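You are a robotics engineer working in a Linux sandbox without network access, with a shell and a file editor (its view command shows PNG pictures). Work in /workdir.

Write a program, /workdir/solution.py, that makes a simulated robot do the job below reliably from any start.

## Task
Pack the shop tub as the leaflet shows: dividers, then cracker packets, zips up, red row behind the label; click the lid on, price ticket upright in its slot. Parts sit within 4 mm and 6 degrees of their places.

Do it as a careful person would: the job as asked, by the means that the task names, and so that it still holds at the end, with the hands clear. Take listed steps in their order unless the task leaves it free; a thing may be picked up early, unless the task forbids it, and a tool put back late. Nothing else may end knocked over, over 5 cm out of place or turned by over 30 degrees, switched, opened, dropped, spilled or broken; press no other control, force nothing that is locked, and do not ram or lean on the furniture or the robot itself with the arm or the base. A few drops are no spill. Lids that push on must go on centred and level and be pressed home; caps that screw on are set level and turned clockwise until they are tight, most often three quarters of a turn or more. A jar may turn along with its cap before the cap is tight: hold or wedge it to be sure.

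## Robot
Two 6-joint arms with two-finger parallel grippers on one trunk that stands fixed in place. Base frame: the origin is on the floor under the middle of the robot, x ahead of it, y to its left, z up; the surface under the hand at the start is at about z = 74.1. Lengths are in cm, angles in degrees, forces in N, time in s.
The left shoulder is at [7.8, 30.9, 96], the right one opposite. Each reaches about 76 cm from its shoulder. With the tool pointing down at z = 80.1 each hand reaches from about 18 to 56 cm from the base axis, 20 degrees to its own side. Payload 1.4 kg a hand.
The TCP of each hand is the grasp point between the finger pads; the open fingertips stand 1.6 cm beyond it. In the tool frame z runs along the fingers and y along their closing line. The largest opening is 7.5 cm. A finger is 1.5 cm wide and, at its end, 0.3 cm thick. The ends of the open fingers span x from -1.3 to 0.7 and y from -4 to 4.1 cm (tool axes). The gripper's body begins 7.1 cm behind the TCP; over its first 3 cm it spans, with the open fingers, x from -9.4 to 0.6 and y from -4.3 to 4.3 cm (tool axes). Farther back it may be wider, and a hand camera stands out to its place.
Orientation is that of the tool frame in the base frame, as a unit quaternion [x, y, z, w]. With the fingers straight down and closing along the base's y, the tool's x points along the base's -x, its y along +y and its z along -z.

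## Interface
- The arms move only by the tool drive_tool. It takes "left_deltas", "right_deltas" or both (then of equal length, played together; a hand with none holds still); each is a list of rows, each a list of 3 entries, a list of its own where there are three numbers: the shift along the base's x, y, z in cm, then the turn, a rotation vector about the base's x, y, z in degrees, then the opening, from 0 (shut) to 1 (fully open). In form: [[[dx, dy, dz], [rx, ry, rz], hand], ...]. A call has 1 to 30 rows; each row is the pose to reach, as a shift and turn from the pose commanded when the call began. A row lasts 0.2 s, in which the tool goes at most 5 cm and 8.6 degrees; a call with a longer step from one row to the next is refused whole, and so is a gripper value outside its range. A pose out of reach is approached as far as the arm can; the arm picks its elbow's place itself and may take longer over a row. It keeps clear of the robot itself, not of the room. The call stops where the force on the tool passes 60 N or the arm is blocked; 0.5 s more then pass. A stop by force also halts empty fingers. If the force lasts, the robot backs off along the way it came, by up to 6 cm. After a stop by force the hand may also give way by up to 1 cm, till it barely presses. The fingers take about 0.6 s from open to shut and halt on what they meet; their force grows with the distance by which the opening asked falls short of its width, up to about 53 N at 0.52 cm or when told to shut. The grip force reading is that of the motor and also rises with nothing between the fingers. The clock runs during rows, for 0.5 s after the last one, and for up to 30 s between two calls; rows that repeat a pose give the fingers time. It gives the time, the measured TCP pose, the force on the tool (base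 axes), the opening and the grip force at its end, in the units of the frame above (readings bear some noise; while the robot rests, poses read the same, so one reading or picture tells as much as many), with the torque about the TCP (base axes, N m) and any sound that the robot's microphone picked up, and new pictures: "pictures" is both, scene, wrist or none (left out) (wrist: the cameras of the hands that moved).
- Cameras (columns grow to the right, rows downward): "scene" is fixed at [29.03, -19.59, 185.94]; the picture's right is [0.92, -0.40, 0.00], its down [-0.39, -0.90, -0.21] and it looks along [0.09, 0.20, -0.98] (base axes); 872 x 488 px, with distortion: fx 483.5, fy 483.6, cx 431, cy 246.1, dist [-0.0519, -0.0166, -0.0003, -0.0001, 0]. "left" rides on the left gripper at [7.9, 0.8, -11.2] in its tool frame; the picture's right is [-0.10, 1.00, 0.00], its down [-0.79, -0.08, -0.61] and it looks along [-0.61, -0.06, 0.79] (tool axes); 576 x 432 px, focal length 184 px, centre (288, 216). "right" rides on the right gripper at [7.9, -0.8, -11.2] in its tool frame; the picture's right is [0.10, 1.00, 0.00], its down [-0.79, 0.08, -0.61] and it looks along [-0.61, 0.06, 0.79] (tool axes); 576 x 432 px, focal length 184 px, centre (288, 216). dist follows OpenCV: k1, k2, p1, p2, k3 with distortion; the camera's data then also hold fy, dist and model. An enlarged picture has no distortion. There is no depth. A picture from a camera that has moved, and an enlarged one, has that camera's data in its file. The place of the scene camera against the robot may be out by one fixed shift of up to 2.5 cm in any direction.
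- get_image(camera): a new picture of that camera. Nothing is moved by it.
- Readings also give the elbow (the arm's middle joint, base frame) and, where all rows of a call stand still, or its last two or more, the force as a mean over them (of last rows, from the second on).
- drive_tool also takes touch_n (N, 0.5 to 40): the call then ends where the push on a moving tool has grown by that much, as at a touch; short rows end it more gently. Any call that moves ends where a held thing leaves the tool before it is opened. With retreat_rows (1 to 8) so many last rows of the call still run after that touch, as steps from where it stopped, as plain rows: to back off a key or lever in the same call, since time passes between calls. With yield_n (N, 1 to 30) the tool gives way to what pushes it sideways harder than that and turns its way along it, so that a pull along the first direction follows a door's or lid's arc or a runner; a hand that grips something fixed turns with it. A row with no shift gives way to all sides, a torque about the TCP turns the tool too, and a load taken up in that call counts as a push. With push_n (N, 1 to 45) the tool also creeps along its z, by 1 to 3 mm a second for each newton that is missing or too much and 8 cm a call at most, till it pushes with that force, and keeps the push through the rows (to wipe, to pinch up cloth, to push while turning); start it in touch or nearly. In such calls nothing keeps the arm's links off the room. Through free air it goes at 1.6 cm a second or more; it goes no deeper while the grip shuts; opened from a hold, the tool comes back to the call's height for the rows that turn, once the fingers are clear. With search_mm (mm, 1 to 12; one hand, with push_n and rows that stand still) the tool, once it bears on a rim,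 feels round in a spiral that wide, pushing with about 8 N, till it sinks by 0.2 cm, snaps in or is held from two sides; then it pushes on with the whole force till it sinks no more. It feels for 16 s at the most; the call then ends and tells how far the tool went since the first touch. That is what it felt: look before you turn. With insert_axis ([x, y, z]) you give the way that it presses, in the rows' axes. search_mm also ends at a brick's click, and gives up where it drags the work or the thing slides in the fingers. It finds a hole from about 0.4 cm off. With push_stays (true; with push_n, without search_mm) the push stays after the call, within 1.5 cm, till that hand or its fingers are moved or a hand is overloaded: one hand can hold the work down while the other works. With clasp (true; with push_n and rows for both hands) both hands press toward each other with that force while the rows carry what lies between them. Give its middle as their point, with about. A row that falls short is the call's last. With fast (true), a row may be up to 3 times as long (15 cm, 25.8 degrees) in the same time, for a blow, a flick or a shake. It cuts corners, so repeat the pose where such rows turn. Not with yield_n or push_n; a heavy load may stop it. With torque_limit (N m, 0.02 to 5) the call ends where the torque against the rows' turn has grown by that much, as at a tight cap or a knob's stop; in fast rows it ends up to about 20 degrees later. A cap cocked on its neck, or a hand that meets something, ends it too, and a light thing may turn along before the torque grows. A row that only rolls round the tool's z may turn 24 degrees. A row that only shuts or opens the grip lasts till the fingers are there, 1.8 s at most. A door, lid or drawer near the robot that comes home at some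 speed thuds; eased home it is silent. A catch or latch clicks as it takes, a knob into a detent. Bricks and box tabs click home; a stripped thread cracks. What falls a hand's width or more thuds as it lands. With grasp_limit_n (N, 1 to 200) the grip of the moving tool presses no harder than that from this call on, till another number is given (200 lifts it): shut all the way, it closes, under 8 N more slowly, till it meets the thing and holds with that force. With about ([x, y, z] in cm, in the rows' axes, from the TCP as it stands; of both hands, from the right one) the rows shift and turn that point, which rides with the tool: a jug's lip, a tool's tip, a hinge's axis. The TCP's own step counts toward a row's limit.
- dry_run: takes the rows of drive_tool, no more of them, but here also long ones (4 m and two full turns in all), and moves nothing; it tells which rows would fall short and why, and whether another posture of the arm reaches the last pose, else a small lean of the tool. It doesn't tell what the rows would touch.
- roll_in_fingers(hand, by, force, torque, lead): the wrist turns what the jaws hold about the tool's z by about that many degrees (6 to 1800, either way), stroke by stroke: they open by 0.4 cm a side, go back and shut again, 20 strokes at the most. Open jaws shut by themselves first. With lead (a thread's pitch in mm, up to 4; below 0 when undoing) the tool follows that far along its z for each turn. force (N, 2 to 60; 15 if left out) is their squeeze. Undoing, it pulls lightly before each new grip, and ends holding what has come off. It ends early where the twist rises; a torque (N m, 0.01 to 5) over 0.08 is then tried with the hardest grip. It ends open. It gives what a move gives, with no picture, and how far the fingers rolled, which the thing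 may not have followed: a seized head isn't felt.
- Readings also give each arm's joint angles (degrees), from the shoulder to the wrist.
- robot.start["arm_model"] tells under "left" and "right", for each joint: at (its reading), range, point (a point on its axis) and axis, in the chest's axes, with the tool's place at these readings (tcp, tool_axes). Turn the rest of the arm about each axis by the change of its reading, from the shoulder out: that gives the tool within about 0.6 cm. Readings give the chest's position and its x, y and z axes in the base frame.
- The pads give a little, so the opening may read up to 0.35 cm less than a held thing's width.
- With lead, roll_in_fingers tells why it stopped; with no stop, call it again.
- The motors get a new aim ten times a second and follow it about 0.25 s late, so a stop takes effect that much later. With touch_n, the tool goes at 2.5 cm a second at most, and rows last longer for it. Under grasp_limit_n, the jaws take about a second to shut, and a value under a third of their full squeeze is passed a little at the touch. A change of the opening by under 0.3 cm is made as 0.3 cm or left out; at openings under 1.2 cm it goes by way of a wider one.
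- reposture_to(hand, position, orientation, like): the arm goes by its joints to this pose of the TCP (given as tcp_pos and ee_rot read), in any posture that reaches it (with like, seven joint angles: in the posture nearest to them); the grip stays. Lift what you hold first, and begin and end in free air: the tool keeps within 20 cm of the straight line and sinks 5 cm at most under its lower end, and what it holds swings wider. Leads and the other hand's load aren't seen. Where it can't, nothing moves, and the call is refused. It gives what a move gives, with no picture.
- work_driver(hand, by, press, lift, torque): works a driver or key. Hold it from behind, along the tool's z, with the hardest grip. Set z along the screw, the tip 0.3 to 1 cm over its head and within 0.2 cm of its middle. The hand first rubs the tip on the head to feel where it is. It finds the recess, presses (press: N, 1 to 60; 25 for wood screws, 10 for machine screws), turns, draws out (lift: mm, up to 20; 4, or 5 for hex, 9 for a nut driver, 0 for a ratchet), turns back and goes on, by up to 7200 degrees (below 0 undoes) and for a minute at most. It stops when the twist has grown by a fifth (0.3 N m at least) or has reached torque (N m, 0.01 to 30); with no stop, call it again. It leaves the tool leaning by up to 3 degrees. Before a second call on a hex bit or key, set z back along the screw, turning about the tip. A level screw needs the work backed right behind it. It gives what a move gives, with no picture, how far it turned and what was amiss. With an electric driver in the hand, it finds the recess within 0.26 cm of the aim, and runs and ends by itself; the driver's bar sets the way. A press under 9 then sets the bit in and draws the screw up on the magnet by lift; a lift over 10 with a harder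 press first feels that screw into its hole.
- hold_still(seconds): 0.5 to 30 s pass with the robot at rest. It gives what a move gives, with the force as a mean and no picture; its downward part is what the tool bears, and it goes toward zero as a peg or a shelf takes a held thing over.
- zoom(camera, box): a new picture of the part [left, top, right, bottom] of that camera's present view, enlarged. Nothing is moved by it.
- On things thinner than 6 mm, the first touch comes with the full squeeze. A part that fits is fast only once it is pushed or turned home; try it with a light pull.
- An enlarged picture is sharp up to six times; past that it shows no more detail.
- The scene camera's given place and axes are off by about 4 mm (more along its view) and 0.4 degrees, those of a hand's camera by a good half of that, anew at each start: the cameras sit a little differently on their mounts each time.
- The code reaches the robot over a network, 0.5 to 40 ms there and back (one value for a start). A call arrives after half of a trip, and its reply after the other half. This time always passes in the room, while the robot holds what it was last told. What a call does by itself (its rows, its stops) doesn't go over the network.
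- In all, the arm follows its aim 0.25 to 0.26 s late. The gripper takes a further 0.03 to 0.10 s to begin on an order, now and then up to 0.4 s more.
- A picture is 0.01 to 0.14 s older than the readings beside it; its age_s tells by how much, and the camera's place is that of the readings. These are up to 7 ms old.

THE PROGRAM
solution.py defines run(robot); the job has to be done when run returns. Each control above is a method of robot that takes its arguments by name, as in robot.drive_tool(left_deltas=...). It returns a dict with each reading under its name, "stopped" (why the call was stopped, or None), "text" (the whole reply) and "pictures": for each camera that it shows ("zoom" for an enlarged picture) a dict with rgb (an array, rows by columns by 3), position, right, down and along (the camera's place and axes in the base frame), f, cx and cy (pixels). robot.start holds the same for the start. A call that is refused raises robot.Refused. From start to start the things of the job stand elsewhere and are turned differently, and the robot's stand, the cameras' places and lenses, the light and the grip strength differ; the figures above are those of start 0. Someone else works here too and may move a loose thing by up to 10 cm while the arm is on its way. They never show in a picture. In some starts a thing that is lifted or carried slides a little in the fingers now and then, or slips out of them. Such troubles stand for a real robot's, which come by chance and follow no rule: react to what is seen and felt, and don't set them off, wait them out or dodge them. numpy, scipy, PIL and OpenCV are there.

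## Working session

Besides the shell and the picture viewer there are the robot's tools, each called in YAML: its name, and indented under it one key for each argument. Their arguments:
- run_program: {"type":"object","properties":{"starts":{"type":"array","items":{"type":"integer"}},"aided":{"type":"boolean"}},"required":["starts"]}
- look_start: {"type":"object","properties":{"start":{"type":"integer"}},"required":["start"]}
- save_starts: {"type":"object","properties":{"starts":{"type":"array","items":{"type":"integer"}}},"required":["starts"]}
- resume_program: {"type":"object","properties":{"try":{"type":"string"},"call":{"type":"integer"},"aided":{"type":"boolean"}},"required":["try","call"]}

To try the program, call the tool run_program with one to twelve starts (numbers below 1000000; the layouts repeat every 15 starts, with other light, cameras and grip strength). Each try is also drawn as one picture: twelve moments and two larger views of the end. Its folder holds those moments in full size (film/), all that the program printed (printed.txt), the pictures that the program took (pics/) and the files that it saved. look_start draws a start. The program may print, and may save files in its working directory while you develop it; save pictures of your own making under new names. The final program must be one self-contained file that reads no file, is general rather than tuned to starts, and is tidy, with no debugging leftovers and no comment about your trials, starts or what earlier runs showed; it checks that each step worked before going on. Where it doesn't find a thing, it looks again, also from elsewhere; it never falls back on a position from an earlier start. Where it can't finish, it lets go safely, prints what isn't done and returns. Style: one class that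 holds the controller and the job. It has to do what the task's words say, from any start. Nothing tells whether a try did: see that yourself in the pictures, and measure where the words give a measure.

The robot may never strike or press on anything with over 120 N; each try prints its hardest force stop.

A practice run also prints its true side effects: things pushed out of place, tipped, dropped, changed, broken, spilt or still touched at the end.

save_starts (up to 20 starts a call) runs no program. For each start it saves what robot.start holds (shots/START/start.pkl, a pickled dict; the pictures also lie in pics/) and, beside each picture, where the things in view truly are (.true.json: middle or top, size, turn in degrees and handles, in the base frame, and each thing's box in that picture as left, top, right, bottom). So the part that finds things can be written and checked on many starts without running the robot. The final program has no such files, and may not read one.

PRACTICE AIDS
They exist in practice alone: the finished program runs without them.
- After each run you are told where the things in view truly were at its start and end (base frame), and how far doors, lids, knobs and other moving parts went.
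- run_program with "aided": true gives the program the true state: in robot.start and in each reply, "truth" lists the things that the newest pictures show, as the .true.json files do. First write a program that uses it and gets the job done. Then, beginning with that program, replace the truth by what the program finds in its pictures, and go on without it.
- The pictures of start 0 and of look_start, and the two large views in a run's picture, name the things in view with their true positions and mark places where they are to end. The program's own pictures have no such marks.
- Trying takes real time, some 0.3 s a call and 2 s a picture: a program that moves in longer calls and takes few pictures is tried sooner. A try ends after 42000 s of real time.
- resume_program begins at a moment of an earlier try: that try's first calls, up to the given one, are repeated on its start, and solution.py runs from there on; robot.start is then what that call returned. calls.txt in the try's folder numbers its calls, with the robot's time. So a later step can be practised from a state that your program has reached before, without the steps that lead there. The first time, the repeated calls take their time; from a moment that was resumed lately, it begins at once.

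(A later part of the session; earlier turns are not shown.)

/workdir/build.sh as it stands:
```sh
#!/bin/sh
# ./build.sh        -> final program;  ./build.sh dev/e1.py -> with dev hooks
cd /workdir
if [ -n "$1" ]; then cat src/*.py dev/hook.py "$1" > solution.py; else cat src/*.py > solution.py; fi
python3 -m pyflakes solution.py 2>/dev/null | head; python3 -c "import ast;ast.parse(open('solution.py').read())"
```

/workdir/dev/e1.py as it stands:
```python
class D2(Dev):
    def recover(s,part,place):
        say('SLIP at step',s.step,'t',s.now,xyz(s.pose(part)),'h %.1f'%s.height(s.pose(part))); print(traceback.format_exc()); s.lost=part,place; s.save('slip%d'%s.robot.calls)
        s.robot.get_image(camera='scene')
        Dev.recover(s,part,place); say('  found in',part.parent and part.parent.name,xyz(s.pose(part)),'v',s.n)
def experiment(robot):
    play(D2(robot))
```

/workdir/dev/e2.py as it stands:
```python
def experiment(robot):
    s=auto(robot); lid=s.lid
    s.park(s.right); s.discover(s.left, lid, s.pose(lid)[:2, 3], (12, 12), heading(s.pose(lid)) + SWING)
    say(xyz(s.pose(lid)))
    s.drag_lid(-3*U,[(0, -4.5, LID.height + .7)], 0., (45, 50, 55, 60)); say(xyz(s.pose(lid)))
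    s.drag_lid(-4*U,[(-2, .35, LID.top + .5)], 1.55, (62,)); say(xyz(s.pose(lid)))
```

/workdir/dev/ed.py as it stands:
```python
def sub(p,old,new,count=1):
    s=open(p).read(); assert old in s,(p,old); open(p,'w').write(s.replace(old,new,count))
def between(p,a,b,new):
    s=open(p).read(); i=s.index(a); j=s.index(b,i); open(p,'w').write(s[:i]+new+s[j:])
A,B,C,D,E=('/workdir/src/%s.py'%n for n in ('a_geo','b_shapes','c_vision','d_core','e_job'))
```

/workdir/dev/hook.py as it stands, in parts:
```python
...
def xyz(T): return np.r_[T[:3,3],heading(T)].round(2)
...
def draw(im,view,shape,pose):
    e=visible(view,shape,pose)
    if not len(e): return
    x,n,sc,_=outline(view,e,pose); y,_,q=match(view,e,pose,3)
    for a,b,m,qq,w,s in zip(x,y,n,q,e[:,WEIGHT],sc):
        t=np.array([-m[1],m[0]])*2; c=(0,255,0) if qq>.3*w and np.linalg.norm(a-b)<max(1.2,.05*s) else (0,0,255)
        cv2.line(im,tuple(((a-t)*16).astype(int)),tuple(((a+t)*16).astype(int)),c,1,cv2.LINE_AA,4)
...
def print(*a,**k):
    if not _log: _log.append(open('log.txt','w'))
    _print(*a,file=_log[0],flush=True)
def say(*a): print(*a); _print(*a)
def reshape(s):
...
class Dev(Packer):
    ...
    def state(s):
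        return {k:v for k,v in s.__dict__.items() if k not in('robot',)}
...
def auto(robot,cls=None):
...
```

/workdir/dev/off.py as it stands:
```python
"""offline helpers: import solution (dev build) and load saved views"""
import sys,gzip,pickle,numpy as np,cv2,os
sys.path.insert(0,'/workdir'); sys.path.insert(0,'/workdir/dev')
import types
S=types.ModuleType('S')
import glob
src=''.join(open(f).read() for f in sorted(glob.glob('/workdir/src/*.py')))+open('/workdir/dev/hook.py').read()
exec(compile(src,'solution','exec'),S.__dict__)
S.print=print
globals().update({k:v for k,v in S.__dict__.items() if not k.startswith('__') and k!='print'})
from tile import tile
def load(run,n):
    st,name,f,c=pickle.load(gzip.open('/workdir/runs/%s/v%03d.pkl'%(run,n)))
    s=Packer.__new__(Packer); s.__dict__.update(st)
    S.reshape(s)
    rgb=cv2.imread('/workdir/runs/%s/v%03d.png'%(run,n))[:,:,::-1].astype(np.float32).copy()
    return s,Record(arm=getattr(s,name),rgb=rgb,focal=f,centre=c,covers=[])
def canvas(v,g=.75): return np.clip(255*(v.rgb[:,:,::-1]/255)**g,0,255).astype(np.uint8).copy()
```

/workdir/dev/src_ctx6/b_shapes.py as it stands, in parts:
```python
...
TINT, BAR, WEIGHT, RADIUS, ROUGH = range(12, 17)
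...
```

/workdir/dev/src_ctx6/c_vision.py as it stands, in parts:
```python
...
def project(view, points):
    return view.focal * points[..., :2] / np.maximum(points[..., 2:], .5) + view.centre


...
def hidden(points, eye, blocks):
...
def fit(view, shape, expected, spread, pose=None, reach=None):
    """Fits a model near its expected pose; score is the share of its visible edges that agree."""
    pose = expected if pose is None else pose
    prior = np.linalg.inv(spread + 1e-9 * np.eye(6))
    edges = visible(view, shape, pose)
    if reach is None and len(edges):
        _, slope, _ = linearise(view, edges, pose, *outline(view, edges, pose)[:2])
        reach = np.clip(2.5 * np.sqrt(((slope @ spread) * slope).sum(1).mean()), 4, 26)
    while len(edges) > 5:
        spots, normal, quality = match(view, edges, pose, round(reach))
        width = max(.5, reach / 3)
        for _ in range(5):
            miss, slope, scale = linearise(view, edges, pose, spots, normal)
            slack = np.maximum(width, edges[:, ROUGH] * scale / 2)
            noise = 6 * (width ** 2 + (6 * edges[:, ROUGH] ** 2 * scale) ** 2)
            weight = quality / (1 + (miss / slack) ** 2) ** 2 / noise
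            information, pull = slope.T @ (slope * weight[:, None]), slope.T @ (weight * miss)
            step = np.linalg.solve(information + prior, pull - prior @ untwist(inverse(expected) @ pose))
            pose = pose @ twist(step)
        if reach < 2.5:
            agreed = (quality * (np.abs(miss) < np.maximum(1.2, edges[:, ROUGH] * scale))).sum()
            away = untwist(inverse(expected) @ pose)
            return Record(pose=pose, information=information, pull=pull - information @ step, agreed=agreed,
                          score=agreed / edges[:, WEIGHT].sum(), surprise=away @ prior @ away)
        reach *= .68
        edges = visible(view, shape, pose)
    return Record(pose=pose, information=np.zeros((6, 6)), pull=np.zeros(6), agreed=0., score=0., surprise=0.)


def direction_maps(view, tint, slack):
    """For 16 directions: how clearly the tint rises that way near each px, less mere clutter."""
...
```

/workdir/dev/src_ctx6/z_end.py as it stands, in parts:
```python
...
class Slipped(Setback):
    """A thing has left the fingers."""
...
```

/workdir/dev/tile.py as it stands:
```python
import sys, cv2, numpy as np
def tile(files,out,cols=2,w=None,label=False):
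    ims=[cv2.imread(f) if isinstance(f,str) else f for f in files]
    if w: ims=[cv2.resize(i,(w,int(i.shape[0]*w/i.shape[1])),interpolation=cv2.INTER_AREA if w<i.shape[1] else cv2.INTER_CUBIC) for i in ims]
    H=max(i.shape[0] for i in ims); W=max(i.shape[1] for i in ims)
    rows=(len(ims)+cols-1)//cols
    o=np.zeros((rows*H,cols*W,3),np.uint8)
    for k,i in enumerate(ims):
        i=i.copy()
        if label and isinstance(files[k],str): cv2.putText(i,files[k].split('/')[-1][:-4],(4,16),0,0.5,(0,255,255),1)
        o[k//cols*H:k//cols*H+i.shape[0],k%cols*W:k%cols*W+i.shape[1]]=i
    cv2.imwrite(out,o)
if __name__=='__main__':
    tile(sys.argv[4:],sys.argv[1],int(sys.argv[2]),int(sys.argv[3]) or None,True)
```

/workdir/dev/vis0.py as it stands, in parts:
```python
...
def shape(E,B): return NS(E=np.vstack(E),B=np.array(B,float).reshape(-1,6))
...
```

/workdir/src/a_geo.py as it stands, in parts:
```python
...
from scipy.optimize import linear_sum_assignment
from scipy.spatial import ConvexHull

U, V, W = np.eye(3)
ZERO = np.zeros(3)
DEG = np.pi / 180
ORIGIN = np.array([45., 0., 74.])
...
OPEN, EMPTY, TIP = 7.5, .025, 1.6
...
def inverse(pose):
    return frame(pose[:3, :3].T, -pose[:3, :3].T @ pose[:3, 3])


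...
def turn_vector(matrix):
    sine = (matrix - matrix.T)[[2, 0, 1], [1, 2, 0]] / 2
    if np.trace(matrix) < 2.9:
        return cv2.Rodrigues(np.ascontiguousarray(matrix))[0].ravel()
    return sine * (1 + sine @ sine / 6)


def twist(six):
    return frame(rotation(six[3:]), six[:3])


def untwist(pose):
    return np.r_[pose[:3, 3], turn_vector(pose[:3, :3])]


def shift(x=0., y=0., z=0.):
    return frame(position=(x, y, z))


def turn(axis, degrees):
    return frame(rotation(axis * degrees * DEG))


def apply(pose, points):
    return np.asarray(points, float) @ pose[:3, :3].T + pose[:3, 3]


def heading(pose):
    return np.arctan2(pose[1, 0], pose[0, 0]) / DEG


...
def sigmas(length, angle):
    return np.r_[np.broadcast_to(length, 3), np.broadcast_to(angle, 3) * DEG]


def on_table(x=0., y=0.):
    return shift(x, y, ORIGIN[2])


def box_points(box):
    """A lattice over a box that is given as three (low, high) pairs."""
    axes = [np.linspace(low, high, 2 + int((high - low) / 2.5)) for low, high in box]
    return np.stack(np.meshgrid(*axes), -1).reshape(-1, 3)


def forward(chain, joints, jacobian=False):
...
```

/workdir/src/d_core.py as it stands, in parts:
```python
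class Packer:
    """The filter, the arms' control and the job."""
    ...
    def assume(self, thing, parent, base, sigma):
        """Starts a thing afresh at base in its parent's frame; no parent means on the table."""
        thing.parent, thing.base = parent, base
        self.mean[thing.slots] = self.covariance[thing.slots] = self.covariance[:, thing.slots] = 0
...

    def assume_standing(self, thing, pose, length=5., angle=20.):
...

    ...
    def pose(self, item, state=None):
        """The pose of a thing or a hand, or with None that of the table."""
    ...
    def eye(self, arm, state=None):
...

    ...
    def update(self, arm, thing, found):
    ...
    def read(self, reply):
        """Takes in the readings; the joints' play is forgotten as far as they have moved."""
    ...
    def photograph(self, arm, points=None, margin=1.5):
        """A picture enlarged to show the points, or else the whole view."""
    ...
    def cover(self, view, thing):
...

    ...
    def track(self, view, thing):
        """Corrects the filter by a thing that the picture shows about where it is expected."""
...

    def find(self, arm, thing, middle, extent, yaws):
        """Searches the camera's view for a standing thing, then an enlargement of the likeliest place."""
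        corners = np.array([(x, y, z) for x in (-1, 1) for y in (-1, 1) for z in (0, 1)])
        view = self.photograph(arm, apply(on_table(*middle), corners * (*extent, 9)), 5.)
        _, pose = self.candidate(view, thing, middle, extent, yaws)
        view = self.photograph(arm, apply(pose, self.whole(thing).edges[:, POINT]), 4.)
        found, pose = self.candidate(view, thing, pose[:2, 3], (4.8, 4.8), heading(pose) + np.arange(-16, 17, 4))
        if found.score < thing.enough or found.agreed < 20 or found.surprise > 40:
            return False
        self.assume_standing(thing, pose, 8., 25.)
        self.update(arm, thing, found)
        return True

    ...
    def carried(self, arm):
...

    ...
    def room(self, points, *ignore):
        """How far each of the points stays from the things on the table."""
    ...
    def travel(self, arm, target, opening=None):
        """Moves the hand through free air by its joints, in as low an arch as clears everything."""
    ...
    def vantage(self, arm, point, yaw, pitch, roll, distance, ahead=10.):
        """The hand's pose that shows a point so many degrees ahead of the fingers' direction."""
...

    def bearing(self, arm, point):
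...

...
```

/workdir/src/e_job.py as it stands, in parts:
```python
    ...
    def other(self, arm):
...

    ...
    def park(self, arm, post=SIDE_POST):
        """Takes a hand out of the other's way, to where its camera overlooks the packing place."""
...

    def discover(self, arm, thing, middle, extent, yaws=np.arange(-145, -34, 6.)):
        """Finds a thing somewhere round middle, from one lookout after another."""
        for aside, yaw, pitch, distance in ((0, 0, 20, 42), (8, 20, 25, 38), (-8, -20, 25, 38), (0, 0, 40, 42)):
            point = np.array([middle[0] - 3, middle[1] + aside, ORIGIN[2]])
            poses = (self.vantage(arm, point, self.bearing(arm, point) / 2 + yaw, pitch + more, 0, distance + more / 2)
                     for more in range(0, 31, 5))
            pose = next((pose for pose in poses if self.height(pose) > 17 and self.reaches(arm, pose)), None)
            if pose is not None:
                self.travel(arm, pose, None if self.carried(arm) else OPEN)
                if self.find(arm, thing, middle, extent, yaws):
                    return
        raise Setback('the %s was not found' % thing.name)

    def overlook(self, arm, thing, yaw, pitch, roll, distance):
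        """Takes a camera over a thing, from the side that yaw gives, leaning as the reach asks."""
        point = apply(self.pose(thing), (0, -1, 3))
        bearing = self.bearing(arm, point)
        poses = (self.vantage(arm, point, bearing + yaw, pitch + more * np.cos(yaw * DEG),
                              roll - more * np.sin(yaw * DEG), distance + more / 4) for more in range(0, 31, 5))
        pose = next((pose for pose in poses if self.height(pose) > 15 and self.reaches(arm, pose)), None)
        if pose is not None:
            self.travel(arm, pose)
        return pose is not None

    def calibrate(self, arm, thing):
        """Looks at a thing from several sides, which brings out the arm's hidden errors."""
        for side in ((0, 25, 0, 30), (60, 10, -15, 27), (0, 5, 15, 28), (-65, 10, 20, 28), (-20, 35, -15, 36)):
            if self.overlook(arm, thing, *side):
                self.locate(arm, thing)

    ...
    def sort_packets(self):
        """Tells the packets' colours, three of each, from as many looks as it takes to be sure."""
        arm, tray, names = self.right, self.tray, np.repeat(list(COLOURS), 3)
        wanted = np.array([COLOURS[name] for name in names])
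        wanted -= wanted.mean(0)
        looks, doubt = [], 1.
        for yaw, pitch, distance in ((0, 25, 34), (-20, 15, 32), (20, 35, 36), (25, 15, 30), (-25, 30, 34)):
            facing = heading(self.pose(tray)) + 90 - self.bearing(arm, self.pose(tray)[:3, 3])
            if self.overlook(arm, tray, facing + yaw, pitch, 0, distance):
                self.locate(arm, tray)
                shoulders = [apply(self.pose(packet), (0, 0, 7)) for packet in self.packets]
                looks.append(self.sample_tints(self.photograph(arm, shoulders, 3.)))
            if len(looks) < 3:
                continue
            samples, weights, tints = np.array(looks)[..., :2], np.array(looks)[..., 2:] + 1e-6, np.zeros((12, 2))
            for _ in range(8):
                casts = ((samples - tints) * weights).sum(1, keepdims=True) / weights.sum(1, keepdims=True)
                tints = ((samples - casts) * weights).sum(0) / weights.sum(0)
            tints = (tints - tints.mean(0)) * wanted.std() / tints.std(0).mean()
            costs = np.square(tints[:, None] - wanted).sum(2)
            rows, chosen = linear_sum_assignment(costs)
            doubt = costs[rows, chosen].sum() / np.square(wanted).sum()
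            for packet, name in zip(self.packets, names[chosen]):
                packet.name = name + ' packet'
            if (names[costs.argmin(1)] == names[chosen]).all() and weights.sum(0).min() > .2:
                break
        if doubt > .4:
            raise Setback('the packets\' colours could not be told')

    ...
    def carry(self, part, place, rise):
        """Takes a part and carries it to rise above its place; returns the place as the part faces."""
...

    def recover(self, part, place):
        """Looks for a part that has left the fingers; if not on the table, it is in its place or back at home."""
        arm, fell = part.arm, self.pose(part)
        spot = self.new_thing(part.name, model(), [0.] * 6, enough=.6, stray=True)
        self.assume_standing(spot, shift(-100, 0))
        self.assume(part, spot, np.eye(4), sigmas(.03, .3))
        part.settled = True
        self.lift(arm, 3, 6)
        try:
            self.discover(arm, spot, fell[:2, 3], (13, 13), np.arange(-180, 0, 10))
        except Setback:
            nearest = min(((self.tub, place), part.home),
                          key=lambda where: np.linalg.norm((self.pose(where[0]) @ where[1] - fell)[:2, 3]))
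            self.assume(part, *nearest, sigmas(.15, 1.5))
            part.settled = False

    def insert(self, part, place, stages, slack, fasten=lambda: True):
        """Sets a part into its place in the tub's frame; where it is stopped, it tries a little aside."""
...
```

```bash
cd /workdir && grep -E "^t" runs/042_start33/log.txt | sed -E 's/ +/ /g' | cut -c1-150 | head -20; grep -n "tub" runs/041_start33/log.txt | tail -1; python3 - <<'E'
import sys; sys.path.insert(0,'/workdir/dev')
from off import *
for k in range(1,20):
    s=Packer.__new__(Packer); s.__dict__.update(pickle.load(open('/workdir/runs/041_start33/s%02d.pkl'%k,'rb'))); reshape(s); print(k,xyz(s.pose(s.tub)),xyz(s.pose(s.tray)))
E
```

```text
t697.7 r [ 28.08 -25.04 106.01] err [ 0.11 -0.04 0.05 0.12 0.17 -0.29] w 1.15 F [ 0. -0.6 0.7] 
t701.6 l [ 54.78 32.65 104.12] err [-0.13 -0.03 0.02 -0.11 -0.09 -0.26] w 7.49 F [-1. 0. -0.1] 
t708.0 l [74.86 33.3 80.44] err [ 0.3 -0.12 0.04 0.03 -0.31 -0.34] w 0.0 F [-2.1 0.4 0.5] 
t710.3 l [74.21 32.67 76.57] err [-0.07 -0.13 -0.06 0.12 0.04 -0.51] w 0.0 F [-3.3 -0.7 0.9] 
t712.5 l [74.56 32.69 75.87] err [ 0.37 0.03 -0.72 0.04 -1.02 -0.07] w 0.0 F [-2.4 -0.2 2.1] {'push_n': 3} 
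t714.5 l [72.34 32.68 75.84] err [ 0.82 0.01 -0.03 0.31 -2.66 -0.09] w 0.0 F [2.3 0.3 2.6] {'push_n': 3} 
t715.4 l [71.26 32.74 75.89] err [-0.33 -0.01 -0.59 0.16 1.17 -0.02] w 0.0 F [ 2. -0.1 1.9] 
t717.1 l [70.43 32.68 81.99] err [-0.86 -0.05 -0.91 -0.4 2.5 0.34] w 0.0 F [ 2.5 0.3 -0.6] 
t719.3 l [76.37 35.89 81.43] err [-0.11 -0.14 -0.02 -0.36 0.41 0.5 ] w 1.6 F [-1.4 -0.2 -0.3] 
t721.5 l [76.32 36.21 77.5 ] err [ 0.02 0.13 0.12 -0.17 -0.15 -0.21] w 1.6 F [-3.5 -0.7 1.4] 
t723.7 l [76.64 36.17 76.52] err [ 0.35 -0.04 -1.01 0.55 -1.42 -0.24] w 1.61 F [-2.1 -0.2 2.2] {'push_n': 3} 
t725.8 l [73.22 36.21 76.39] err [ 0.62 0.04 -0.14 0.74 -2.94 -0.04] w 1.63 F [1. 0.2 2.8] {'push_n': 3} 
t726.7 l [72.25 36.2 76.45] err [-0.05 -0.03 -0.33 -0.07 0.77 0.01] w 1.63 F [ 1.7 -0.6 3.4] 
t728.4 l [71.34 36.25 81.86] err [-0.95 0.04 -1.61 -0.59 3.43 0.21] w 1.6 F [ 1.3 -0.9 0. ] 
855:tub [ 35.67   1.07  73.55 -90.31]
1 [ 35.72   1.23  74.   -90.09] [ 52.57 -17.96  74.   -95.97]
2 [ 35.69   1.2   74.02 -90.06] [ 52.57 -17.92  74.   -95.93]
3 [ 35.67   1.18  74.03 -90.12] [ 52.51 -17.94  74.01 -95.98]
4 [ 35.7    1.12  74.04 -90.26] [ 52.46 -17.99  74.01 -96.06]
5 [ 35.71   1.13  74.04 -90.27] [ 52.46 -17.98  74.01 -96.06]
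6 [ 35.7    1.11  74.04 -90.26] [ 52.47 -17.96  74.01 -96.05]
7 [ 35.69   1.14  74.04 -90.22] [ 52.64 -18.11  74.   -96.17]
8 [ 35.69   1.15  74.05 -90.26] [ 52.65 -18.13  74.   -96.17]
9 [ 35.75   1.12  74.06 -90.24] [ 46.75 -25.88  73.99 -95.32]
10 [ 35.73   1.1   74.06 -90.28] [ 46.76 -25.86  73.99 -95.36]
11 [ 35.73   1.1   74.07 -90.28] [ 46.77 -25.87  73.98 -95.36]
12 [ 35.72   1.11  74.07 -90.29] [ 46.75 -25.88  73.97 -95.39]
13 [ 35.71   1.12  74.07 -90.29] [ 46.76 -25.89  73.97 -95.42]
14 [ 35.69   1.13  74.07 -90.29] [ 46.77 -25.89  73.97 -95.43]
15 [ 35.7    1.12  74.07 -90.3 ] [ 46.77 -25.89  73.96 -95.42]
16 [ 35.7    1.11  74.07 -90.31] [ 46.77 -25.89  73.96 -95.43]
17 [ 35.69   1.11  74.08 -90.3 ] [ 46.77 -25.9   73.96 -95.43]
18 [ 35.69   1.11  74.08 -90.3 ] [ 46.77 -25.9   73.96 -95.42]
19 [ 35.68   1.07  74.08 -90.33] [ 52.67 -17.58  74.   -95.06]
```

```bash
cd /workdir && cat > /tmp/p.py <<'E'
import sys; sys.path.insert(0,'/workdir/dev')
from ed import *
between(E,"    def overlook(","        bearing = self.bearing(arm, point)\n        poses = (self.vantage(arm, point, bearing + yaw",'''    def overlook(self, arm, pose, yaw, pitch, roll, distance):
        """Takes a camera over a place, from the side that yaw gives, leaning as the reach asks."""
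        point = apply(pose, (0, -1, 3))
''')
sub(E,"""        if pose is not None:
            self.travel(arm, pose)
        return pose is not None""","""        if pose is not None:
            self.travel(arm, pose, OPEN)
        return pose is not None""")
sub(E,"self.overlook(arm, thing, *side)","self.overlook(arm, self.pose(thing), *side)")
sub(E,"self.overlook(arm, tray, facing","self.overlook(arm, self.pose(tray), facing")
sub(E,"    def recover(",'''    def look_round(self, arm, part, middle, extent, distance):
        """Pictures of a place from all sides, each with its camera's pose and what may hide the part in it."""
        place, views = on_table(*middle[:2]), []
        corners = apply(place, box_points([(-extent, extent), (-extent, extent), (0, 1)]))
        self.park(self.other(arm))
        for side in ((65, 10, -20), (20, -12, 0), (0, 22, 0), (-60, 5, 20), (-85, -5, 0)):
            if self.overlook(arm, place, *side, distance):
                view = self.photograph(arm, np.vstack([corners, corners + (middle[2] - ORIGIN[2]) * W]))
                for stand in (self.tray, self.rack, self.tub):
                    self.track(view, stand)
                self.cover(view, part)
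                view.eye = self.eye(arm)
                views.append(view)
        return views

    def recover(''')
E
python3 /tmp/p.py; cat > dev/drop.py <<'E'
class D3(Dev):
    frac=None
    def drive(s,arm,path,grip=None,**o):
        if s.frac is not None and s.carried(arm) is not None and len(path)>8:
            k=max(1,int(len(path)*s.frac)); s.frac=None; path=list(path)+[path[-1]]*6
            if k>12: Dev.drive(s,arm,path[:k-8]); path=path[k-8:]; k=8
            rows=[]
            for i,j in enumerate(path[:k+3]):
                p=forward(arm.chain,j)@arm.rest; rows.append([(p[:3,3]-arm.reading[:3,3]).tolist(),(turn_vector(p[:3,:3]@arm.reading[:3,:3].T)/DEG).tolist(),(.15+arm.width/7.5)*(i>=k)])
            arm.grip=rows[-1][2]; s.read(s.robot.drive_tool(**{arm.name+'_deltas':rows},pictures='none'))
            raise Slipped('x')
        return Dev.drive(s,arm,path,grip,**o)
    seen=None
    def news(s):
        now=set((t['name'][:3],*np.round(t['centre'],1).tolist(),round(t['yaw']),round(t['tilt'])) for c in ('scene',) for t in s.robot.get_image(camera=c)['truth'])
        new=[t for t in now if s.seen and not any(t[0]==o[0] and np.abs(np.subtract(t[1:4],o[1:4])).max()<.6 for o in s.seen)]; s.seen=(s.seen or set())|now
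        return new
E
cat dev/drop.py > dev/e2.py; cat >> dev/e2.py <<'E'
def experiment(robot):
    s=auto(robot,D3); s.park(s.left); s.park(s.right); s.news(); rng=np.random.default_rng(int(s.now))
    parts=[p for p in s.shorts+s.longs if p.parent is s.rack]+[s.ticket]+[p for p in s.packets if p.parent is s.tray][::-2]
    for k,part in enumerate(parts):
        s.frac=f=rng.uniform(.1,1.05)
        pl=shift(rng.choice([-6.17,0,6.17]),rng.choice([1.45,4.37]),.3) if 'packet' in part.name else shift(3*('short' in part.name),0,.3)@turn(W,90*('short' in part.name))
        try: s.carry(part,pl,10.1)
        except Slipped:
            fell=s.pose(part); s.assume_standing(part,shift(-100)); n=s.n
            views=s.look_round(part.arm,part,np.r_[fell[:2,3],80],15,34)
            for v in views: v.rgb=v.rgb.astype(np.uint8); del v.im
            s.park(part.arm); new=s.news()
            pickle.dump((s.state(),part,fell,views,new),open('drop%02d.pkl'%k,'wb')); say(part.name,'%.2f'%f,xyz(fell)[:2],len(views),new)
        except Setback as e:
            say(part.name,e)
            if s.carried(part.arm): break
E
./build.sh dev/e2.py; grep -h "SAVED s\(01\|03\|06\|12\)" runs/041_start{35,32,22,30}/log.txt
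```

```text
SAVED s01 t 119.6 call 70
SAVED s03 t 185.4 call 116
SAVED s06 t 296.1 call 200
SAVED s12 t 532.8 call 366
SAVED s01 t 116.5 call 69
SAVED s03 t 197.0 call 121
SAVED s06 t 293.0 call 196
SAVED s12 t 525.7 call 362
SAVED s01 t 111.9 call 65
SAVED s01 t 113.7 call 65
SAVED s03 t 173.7 call 110
SAVED s06 t 277.5 call 181
SAVED s12 t 524.5 call 353
```

resume_program:
  try: "041_start22"
  call: 65
  aided: true

```text
start 22: the program ran to its end; ended at 698 s after 268 calls; force stops 0; side effects: none; picture: runs/043_start22/film.png
truly, at the start (base frame, cm): shop tub middle [51.4, 5.0, 78.2], turned -84.0 degrees; red cracker packet middle [43.1, -22.9, 78.2], turned -105.0 degrees; red cracker packet middle [54.0, -18.8, 78.2], turned -105.0 degrees; red cracker packet middle [36.8, -28.1, 78.2], turned -105.0 degrees; orange cracker packet middle [40.3, -15.1, 78.2], turned -105.0 degrees; orange cracker packet middle [50.6, -31.8, 78.2], turned -105.0 degrees; orange cracker packet middle [47.7, -24.1, 78.2], turned -105.0 degrees; green cracker packet middle [49.5, -17.6, 78.2], turned -105.0 degrees; green cracker packet middle [38.6, -21.6, 78.2], turned -105.0 degrees; green cracker packet middle [46.0, -30.6, 78.2], turned -105.0 degrees; white cracker packet middle [52.3, -25.3, 78.2], turned -105.0 degrees; white cracker packet middle [44.9, -16.4, 78.2], turned -105.0 degrees; white cracker packet middle [41.4, -29.4, 78.2], turned -105.0 degrees; short divider middle [40.0, 38.5, 76.7], turned -85.0 degrees; short divider middle [42.5, 38.7, 76.7], turned -85.0 degrees; long divider middle [44.9, 39.0, 76.7], turned -85.0 degrees
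truly, at the end (base frame, cm): shop tub middle [37.1, 2.0, 78.2], turned -88.0 degrees; red cracker packet middle [43.1, -22.9, 78.2], turned -105.0 degrees; red cracker packet middle [48.0, -2.5, 74.5], turned -137.0 degrees; red cracker packet middle [36.8, -28.1, 78.2], turned -105.0 degrees; orange cracker packet middle [40.3, -15.1, 78.2], turned -105.0 degrees; orange cracker packet middle [49.5, -22.4, 80.7], turned -104.0 degrees; orange cracker packet middle [47.5, -24.2, 78.3], turned -104.0 degrees; green cracker packet middle [49.5, -17.6, 78.3], turned -106.0 degrees; green cracker packet middle [41.6, 1.4, 78.1], turned -90.0 degrees; green cracker packet middle [46.0, -30.6, 78.2], turned -105.0 degrees; white cracker packet middle [52.3, -25.3, 78.2], turned -105.0 degrees; white cracker packet middle [45.0, -16.3, 78.2], turned -105.0 degrees; white cracker packet middle [41.6, -4.0, 78.1], turned -89.0 degrees; short divider middle [43.5, 26.9, 73.6], turned -44.0 degrees; short divider middle [41.2, 17.0, 73.6], turned -33.0 degrees; long divider middle [34.5, 2.0, 74.0], turned -88.0 degrees
resume (np.float64(0.3700000000000102), '041_start22', 's01')
short divider 0.26 [41.2  29.24] 5 [('sho', 43.5, 26.9, 73.6, -44, 90)]
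short divider 0.93 [41.09 14.7 ] 5 [('sho', 41.2, 16.9, 73.6, -33, 90)]
long divider 1.01 [36.14  1.33] 5 [('lon', 34.5, 2.0, 74.0, -88, 90)]
long divider 1.00 [36.24  1.39] 5 []
long divider 0.58 [40.15  5.91] 5 []
ticket 0.67 [37.72  4.1 ] 5 []
orange packet 0.39 [ 46.58 -15.38] 5 [('ora', 49.4, -22.5, 80.3, -105, 21)]
red packet 0.40 [45.2  -2.68] 5 [('red', 48.0, -2.5, 74.5, -137, 90)]
orange packet 0.40 [42.52 -6.03] 5 []
white packet 1.00 [40.61 -4.89] 5 [('whi', 41.6, -4.0, 78.1, -89, 0)]
white packet 0.12 [ 43.71 -14.82] 5 []
green packet 1.00 [40.47  1.4 ] 5 [('gre', 41.6, 1.4, 78.1, -90, 0)]
real 436 s
```

resume_program:
  try: "041_start32"
  call: 196
  aided: true

```text
start 32: the program ran to its end; ended at 644 s after 166 calls; force stops 0; side effects: none; picture: runs/044_start32/film.png
truly, at the start (base frame, cm): shop tub middle [53.9, -7.1, 79.5], turned -110.0 degrees; red cracker packet middle [47.9, -34.3, 79.5], turned -65.0 degrees; red cracker packet middle [53.6, -24.0, 79.5], turned -65.0 degrees; red cracker packet middle [46.5, -42.4, 79.5], turned -65.0 degrees; orange cracker packet middle [40.7, -30.2, 79.5], turned -65.0 degrees; orange cracker packet middle [59.4, -36.3, 79.5], turned -65.0 degrees; orange cracker packet middle [52.2, -32.2, 79.5], turned -65.0 degrees; green cracker packet middle [49.3, -26.1, 79.5], turned -65.0 degrees; green cracker packet middle [43.6, -36.3, 79.5], turned -65.0 degrees; green cracker packet middle [55.1, -38.3, 79.5], turned -65.0 degrees; white cracker packet middle [56.5, -30.2, 79.5], turned -65.0 degrees; white cracker packet middle [45.0, -28.1, 79.5], turned -65.0 degrees; white cracker packet middle [50.8, -40.4, 79.5], turned -65.0 degrees; short divider middle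 [48.8, 22.9, 78.0], turned -97.0 degrees; short divider middle [51.2, 22.6, 78.0], turned -97.0 degrees; long divider middle [53.7, 22.3, 78.0], turned -97.0 degrees
truly, at the end (base frame, cm): shop tub middle [37.3, -1.2, 79.5], turned -91.0 degrees; red cracker packet middle [47.6, -34.5, 79.5], turned -65.0 degrees; red cracker packet middle [41.6, -7.3, 79.4], turned 90.0 degrees; red cracker packet middle [46.7, -42.4, 79.6], turned -65.0 degrees; orange cracker packet middle [40.4, -29.9, 79.5], turned -66.0 degrees; orange cracker packet middle [38.8, -15.7, 75.8], turned 54.0 degrees; orange cracker packet middle [45.7, -20.6, 75.8], turned -62.0 degrees; green cracker packet middle [49.3, -26.1, 79.5], turned -62.0 degrees; green cracker packet middle [43.6, -37.7, 80.2], turned -54.0 degrees; green cracker packet middle [55.1, -38.3, 79.5], turned -65.0 degrees; white cracker packet middle [56.5, -30.2, 79.5], turned -65.0 degrees; white cracker packet middle [45.6, -29.0, 79.9], turned -65.0 degrees; white cracker packet middle [55.8, -7.3, 75.8], turned -95.0 degrees; short divider middle [37.3, -4.3, 77.8], turned -1.0 degrees; short divider middle [37.3, 1.8, 77.8], turned -1.0 degrees; long divider middle [40.2, -1.3, 77.8], turned -91.0 degrees
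resume (np.float64(0.18999999999999917), '041_start32', 's06')
ticket 0.59 [38.67  0.96] 5 []
orange packet 0.69 [ 41.51 -11.11] 5 [('ora', 39.3, -15.9, 75.8, 53, 90)]
red packet 0.98 [41.29 -7.32] 5 [('red', 41.6, -7.3, 79.4, 90, 0)]
orange packet 0.68 [40.91 -5.94] 5 [('ora', 46.5, -20.3, 75.8, -65, 90)]
white packet 0.40 [ 50.53 -18.53] 5 [('whi', 55.8, -7.3, 75.8, -95, 90), ('ora', 45.7, -20.6, 75.8, -62, 90)]
white packet 0.16 [ 42.54 -23.67] 5 [('whi', 45.6, -29.0, 79.9, -65, 56)]
green packet 0.15 [ 44.23 -31.36] 5 [('gre', 43.6, -37.7, 80.2, -54, 44)]
real 253 s
```

```bash
cd /workdir && cat >> src/c_vision.py <<'E'


def rate_sheets(views, space, sheet, middles, turns):
    """How well the views bear out a rectangle at each pose; sheet holds points along its four sides."""
    points = (middles[:, None] + sheet @ turns.as_matrix().transpose(0, 2, 1)).astype(np.float32)
    cells = np.ravel_multi_index(((points - space.low) / space.step + .5).astype(int).T, space.size, 'clip').T
    total = -np.maximum(space.taken[cells].mean(1) - .3, 0) - np.maximum(ORIGIN[2] - .3 - points[..., 2].min(1), 0)
    for view in views:
        spot = project(view, apply(inverse(view.eye), points))
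        sides = spot.reshape(len(spot), 4, -1, 2)
        x, y = (sides[:, :, -1] - sides[:, :, 0]).T
        sense = np.sign(x[0] * y[1] - y[0] * x[1])
        way = np.round(np.arctan2(sense * x, -sense * y).T * 8 / np.pi).astype(int) % 16
        within = np.clip(spot, 0, np.array(view.rgb.shape[1::-1]) - 1)
        column, row = (within + .5).astype(int).transpose(2, 0, 1)
        shown = view.open[cells] & (within == spot).all(-1)
        total += np.where(shown, view.maps[way.repeat(sides.shape[2], 1), row, column], .12).mean(1) / len(views)
    return total


def sift(views, space, hull, tint, count):
    """The likeliest poses of a flat thing that lies anyhow within a space."""
    rng, half = np.random.default_rng(0), np.ptp(hull, axis=1) / 2
    thin, last = half.argmin(), space.low + space.step * (np.array(space.size) - 1)
    corners = np.insert([(-1, -1), (1, -1), (1, 1), (-1, 1), (-1, -1)], thin, 0, axis=1) * half
    sheet = np.vstack([np.linspace(start, end, 11)[1::2] for start, end in zip(corners, corners[1:])])
    lying, pool = Rotation.from_rotvec(90 * DEG * U * (thin == 1)), []
    for view in views:
        view.maps = direction_maps(view, tint, int(np.clip(.45 * view.focal / (view.eye[2, 3] - ORIGIN[2]), 2, 9)))
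    for batch in range(40):
        middles = rng.uniform(space.low + (3, 3, 0), last - 3, (20000, 3))
        turns = Rotation.from_rotvec(rng.uniform(0, 2 * np.pi, (len(middles), 1)) * W)
        if batch < 4:
            turns, middles[:, 2] = (turns * lying, ORIGIN[2] + half[thin]) if batch % 2 else (turns, ORIGIN[2] + half[2])
        else:
            turns = Rotation.random(len(middles), rng)
        rates = rate_sheets(views, space, sheet, middles, turns)
        pool.append(np.c_[rates, middles, turns.as_rotvec()][np.argsort(-rates)[:100]])
    pool = np.vstack(pool)
    for stride in np.geomspace(.8, .15, 60):
        middles = pool[:, 1:4] + rng.normal(0, stride / 1.5, (len(pool), 3))
        turns = Rotation.from_rotvec(rng.normal(0, stride / 7, (len(pool), 3))) * Rotation.from_rotvec(pool[:, 4:])
        tried = np.c_[rate_sheets(views, space, sheet, middles, turns), middles, turns.as_rotvec()]
        pool = np.where(tried[:, :1] > pool[:, :1], tried, pool)
    best = []
    for row in pool[np.argsort(-pool[:, 0])]:
        pose = twist(row[1:])
        if len(best) < count and all(cdist(apply(pose, corners), apply(other, corners)).min(0).max() > 1.5
                                     for other in best):
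            best.append(pose)
    return [pose @ turn(U, over) @ shift(*-hull.mean(1)) for pose in best for over in (0, 180)]


def fit_all(views, shape, pose):
    """Fits a model to several views at once; tells how many of its edges agree, and what share."""
    for size in (1., .5, .25):
        spread, agreed, shown = np.diag(sigmas(.6 * size, 6 * size) ** 2), 0., 1.
        for view in views:
            found = fit(view, shape, inverse(view.eye) @ pose, spread)
            pose, spread = view.eye @ found.pose, np.linalg.inv(np.linalg.inv(spread) + found.information)
            spread += np.diag(sigmas(.05, .2) ** 2)
            agreed, shown = agreed + found.agreed, shown + found.shown
    return Record(pose=pose, agreed=agreed, score=agreed / shown)
E
cat > /tmp/p.py <<'E'
import sys; sys.path.insert(0,'/workdir/dev')
from ed import *
sub(A,"from scipy.spatial import ConvexHull\n","from scipy.spatial import ConvexHull\nfrom scipy.spatial.distance import cdist\nfrom scipy.spatial.transform import Rotation\n")
sub(C,"score=agreed / edges[:, WEIGHT].sum(), surprise","shown=shown, score=agreed / shown, surprise")
sub(C,"            away = untwist(inverse(expected) @ pose)\n","            away, shown = untwist(inverse(expected) @ pose), edges[:, WEIGHT].sum()\n")
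sub(C,"pull=np.zeros(6), agreed=0., score=0., surprise=0.)","pull=np.zeros(6), agreed=0, shown=0, score=0, surprise=0)")
sub(D,"    def find(self",'''    def make_out(self, views, part, middle, extent):
        """The fit of a part that lies anyhow within extent of middle."""
        low = np.r_[middle[:2] - extent - 3, ORIGIN[2] + .1]
        grid = np.mgrid[0:2 * extent + 6:.5, 0:2 * extent + 6:.5, 0:16:.5]
        points = grid.reshape(3, -1).T + low
        space = Record(low=low, step=.5, size=grid.shape[1:],
                       taken=self.room(points, part, self.tub, self.tray, self.rack) < .3)
        for view in views:
            view.open = ~np.any([hidden(apply(inverse(view.eye @ cover), points), inverse(cover)[:3, 3], blocks)
                                 for cover, blocks in view.covers], axis=0)
        starts = sift(views, space, part.hull, int(part.shape.edges[0, TINT]), 12)
        fits = [fit_all(views, part.shape, start) for start in starts]
        self.fits = fits
        return max(fits, key=lambda found: found.agreed * found.score)

    def find(self''')
E
python3 /tmp/p.py; cat > dev/t_hunt.py <<'E'
import sys,time; sys.path.insert(0,'/workdir/dev')
from off import *
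run=sys.argv[1]; known={}; ims=[]; only=[int(a) for a in sys.argv[2:]]
kf='/workdir/runs/%s/known.pkl'%run
if only: known=pickle.load(open(kf,'rb'))
for f in sorted(glob.glob('/workdir/runs/%s/drop*.pkl'%run)):
    k=int(f[-6:-4])
    if only and k not in only: continue
    st,part,fell,views,new=pickle.load(open(f,'rb')); s=Packer.__new__(Packer); s.__dict__.update(st); reshape(s)
    for kk,(i,p) in known.items():
        if kk<k: s.assume(s.things[i],None,inverse(on_table())@p,np.zeros(6))
    for v in views:
        v.rgb=v.rgb.astype(np.float32); v.covers+=[(inverse(v.eye)@p,s.things[i].shape.blocks) for kk,(i,p) in known.items() if kk<k]
    t=time.time(); b=s.make_out(views,part,fell[:3,3],15); mid=lambda p:apply(p,part.hull.mean(1))
    print(k,part.name[:8],'%.0fs'%(time.time()-t),mid(b.pose).round(1),'yaw %.0f tilt %.0f'%(heading(b.pose),np.degrees(np.arccos(b.pose[2,2]))),'n %.0f sc %.2f'%(b.agreed,b.score),'rank',[x is b for x in s.fits].index(True),'flip %.0f'%s.fits[[x is b for x in s.fits].index(True)^1].agreed,
       'next',max([(round(x.agreed*x.score),round(x.agreed),round(float(x.score),2)) for x in s.fits if np.linalg.norm(mid(x.pose)-mid(b.pose))>2],default=None),new[:1],flush=True)
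    if b.score>.5 and not only: known[k]=[t is part for t in s.things].index(True),b.pose
    row=[]
    for v in views[::2]:
        im=canvas(v); draw(im,v,part.shape,inverse(v.eye)@b.pose); c=project(v,apply(inverse(v.eye),mid(b.pose))); row.append(cv2.getRectSubPix(im,(220,180),tuple(c.astype(float))))
    cv2.putText(row[0],str(k),(3,18),0,.6,(0,255,255),2); ims+=row
if not only: pickle.dump(known,open(kf,'wb'))
tile(ims,'/tmp/h_%s.png'%run,6)
E
export OMP_NUM_THREADS=1; python3 dev/t_hunt.py 043_start22 > /tmp/o1 2>&1 & python3 dev/t_hunt.py 044_start32; wait; cat /tmp/o1
```

```text
0 ticket 20s [ 35.2 -11.2  82.4] yaw -17 tilt 43 n 170 sc 0.62 rank 17 flip 105 next (102, 167, 0.61) []
1 orange p 21s [ 39.1 -16.   75.1] yaw -127 tilt 92 n 392 sc 0.97 rank 0 flip 375 next (28, 92, 0.31) [('ora', 39.3, -15.9, 75.8, 53, 90)]
2 red pack 20s [ 39.3 -16.2  75. ] yaw 54 tilt 91 n 150 sc 0.98 rank 1 flip 150 next (38, 102, 0.37) [('red', 41.6, -7.3, 79.4, 90, 0)]
3 orange p 19s [ 46.4 -20.5  75. ] yaw 116 tilt 91 n 301 sc 0.98 rank 19 flip 311 next (186, 191, 0.97) [('ora', 46.5, -20.3, 75.8, -65, 90)]
4 white pa 20s [55.8 -7.3 75.1] yaw 86 tilt 90 n 419 sc 0.97 rank 0 flip 403 next (240, 242, 0.99) [('whi', 55.8, -7.3, 75.8, -95, 90)]
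5 white pa 20s [ 45.7 -20.6  75.3] yaw -62 tilt 90 n 304 sc 0.88 rank 2 flip 274 next (198, 199, 0.99) [('whi', 45.6, -29.0, 79.9, -65, 56)]
6 green pa 21s [ 45.6 -20.7  75.6] yaw -62 tilt 91 n 266 sc 0.87 rank 1 flip 151 next (90, 180, 0.5) [('gre', 43.6, -37.7, 80.2, -54, 44)]
0 short di 20s [42.9 26.8 74.2] yaw -45 tilt 97 n 237 sc 0.80 rank 3 flip 260 next (29, 103, 0.29) [('sho', 43.5, 26.9, 73.6, -44, 90)]
1 short di 20s [40.5 16.5 74.2] yaw 147 tilt 88 n 252 sc 0.64 rank 1 flip 237 next (159, 181, 0.88) [('sho', 41.2, 16.9, 73.6, -33, 90)]
2 long div 20s [33.6  1.3 74.4] yaw 92 tilt 87 n 394 sc 0.75 rank 5 flip 301 next (57, 177, 0.32) [('lon', 34.5, 2.0, 74.0, -88, 90)]
3 long div 21s [33.8  1.4 74.9] yaw -87 tilt 97 n 260 sc 0.70 rank 12 flip 301 next (72, 199, 0.36) []
4 long div 21s [45.6 12.9 74.2] yaw 111 tilt 86 n 382 sc 0.69 rank 9 flip 229 next (90, 224, 0.4) []
5 ticket 19s [34.8 10.8 76.9] yaw -161 tilt 76 n 174 sc 0.67 rank 15 flip 102 next (88, 155, 0.57) []
6 orange p 21s [39.5 -7.7 78.5] yaw 2 tilt 175 n 182 sc 0.50 rank 1 flip 157 next (83, 154, 0.54) [('ora', 49.4, -22.5, 80.3, -105, 21)]
7 red pack 21s [47.2 -3.4 75.1] yaw 42 tilt 90 n 417 sc 0.98 rank 4 flip 402 next None [('red', 48.0, -2.5, 74.5, -137, 90)]
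8 orange p 20s [47.  -3.2 75.2] yaw -138 tilt 88 n 213 sc 0.97 rank 4 flip 148 next (57, 132, 0.43) []
9 white pa 20s [47.1 -3.4 75.2] yaw -137 tilt 92 n 98 sc 0.75 rank 21 flip 78 next (40, 111, 0.36) [('whi', 41.6, -4.0, 78.1, -89, 0)]
10 white pa 23s [ 43.9 -17.3  79. ] yaw -106 tilt 1 n 233 sc 0.90 rank 0 flip 214 next (108, 200, 0.54) []
11 green pa 24s [30.3 -1.8 82.1] yaw -94 tilt 59 n 92 sc 0.34 rank 3 flip 75 next (27, 84, 0.32) [('gre', 41.6, 1.4, 78.1, -90, 0)]
```

View /tmp/h_043_start22.png

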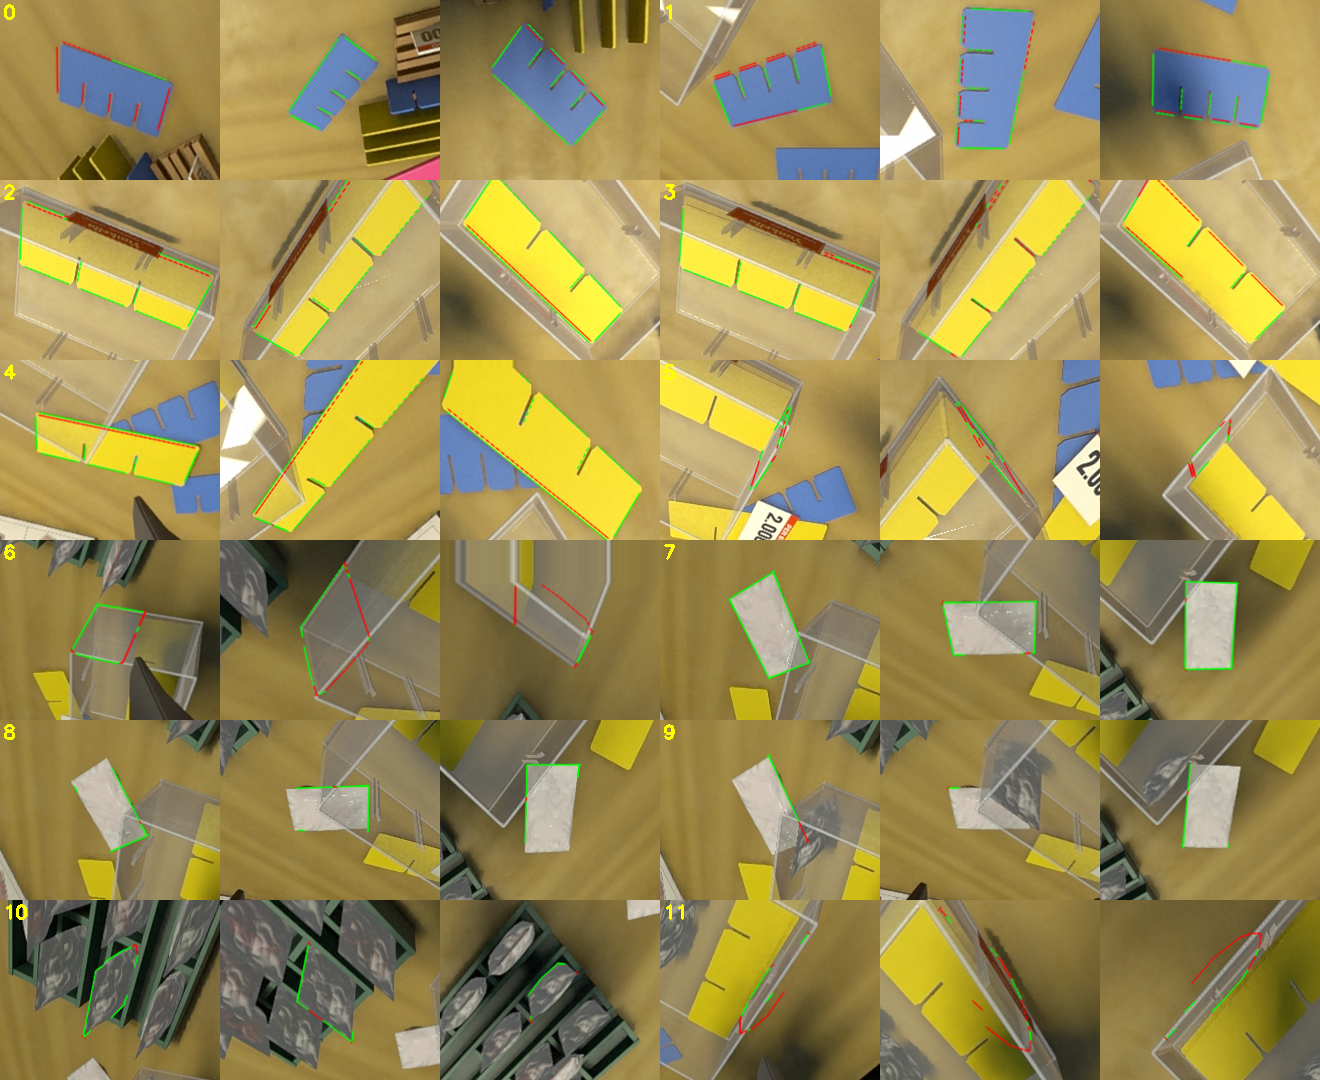

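```bash
cd /workdir && cat > dev/t_show.py <<'E'
import sys,time; sys.path.insert(0,'/workdir/dev')
from off import *
ims=[]
for a in sys.argv[1:]:
    run,k=a.split(':')[:2]; st,part,fell,views,new=pickle.load(open(glob.glob('/workdir/runs/%s*/drop%02d.pkl'%(run,int(k)))[0],'rb'))
    c3=np.array(new[0][1:4]) if new else np.r_[fell[:2,3],78]
    for v in views:
        v.rgb=v.rgb.astype(np.float32); c=project(v,apply(inverse(v.eye),c3)); ims.append(cv2.resize(cv2.getRectSubPix(canvas(v),(200,170),tuple(np.clip(c,0,430).astype(float))),None,fx=1.4,fy=1.4))
tile(ims,'/tmp/a.png',5)
E
python3 dev/t_show.py 044:2 044:5 044:6 043:6 043:11; python3 - <<'E'
import json,glob
for n in (0,1,2):
    t=json.load(open(glob.glob('/workdir/shots/%d/pics/*scene.true.json'%n)[0])); t=t if isinstance(t,list) else t.get('things',t)
    print({x['name']:x.get('size') for x in t if 'packet' not in x['name'] or 'red' in x['name']})
E
```

```text
{'shop tub': [18.2, 11.5, 9.3], 'red cracker packet': [5.2, 1.9, 8.2], 'short divider': [10.8, 0.2, 5.1], 'long divider': [17.5, 0.2, 5.1]}
{'shop tub': [18.3, 11.6, 9.3], 'red cracker packet': [5.2, 2.0, 8.2], 'short divider': [10.9, 0.2, 5.1], 'long divider': [17.6, 0.2, 5.1]}
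{'shop tub': [18.7, 11.8, 9.5], 'red cracker packet': [5.3, 2.0, 8.4], 'short divider': [11.1, 0.2, 5.3], 'long divider': [18.0, 0.2, 5.3]}
```

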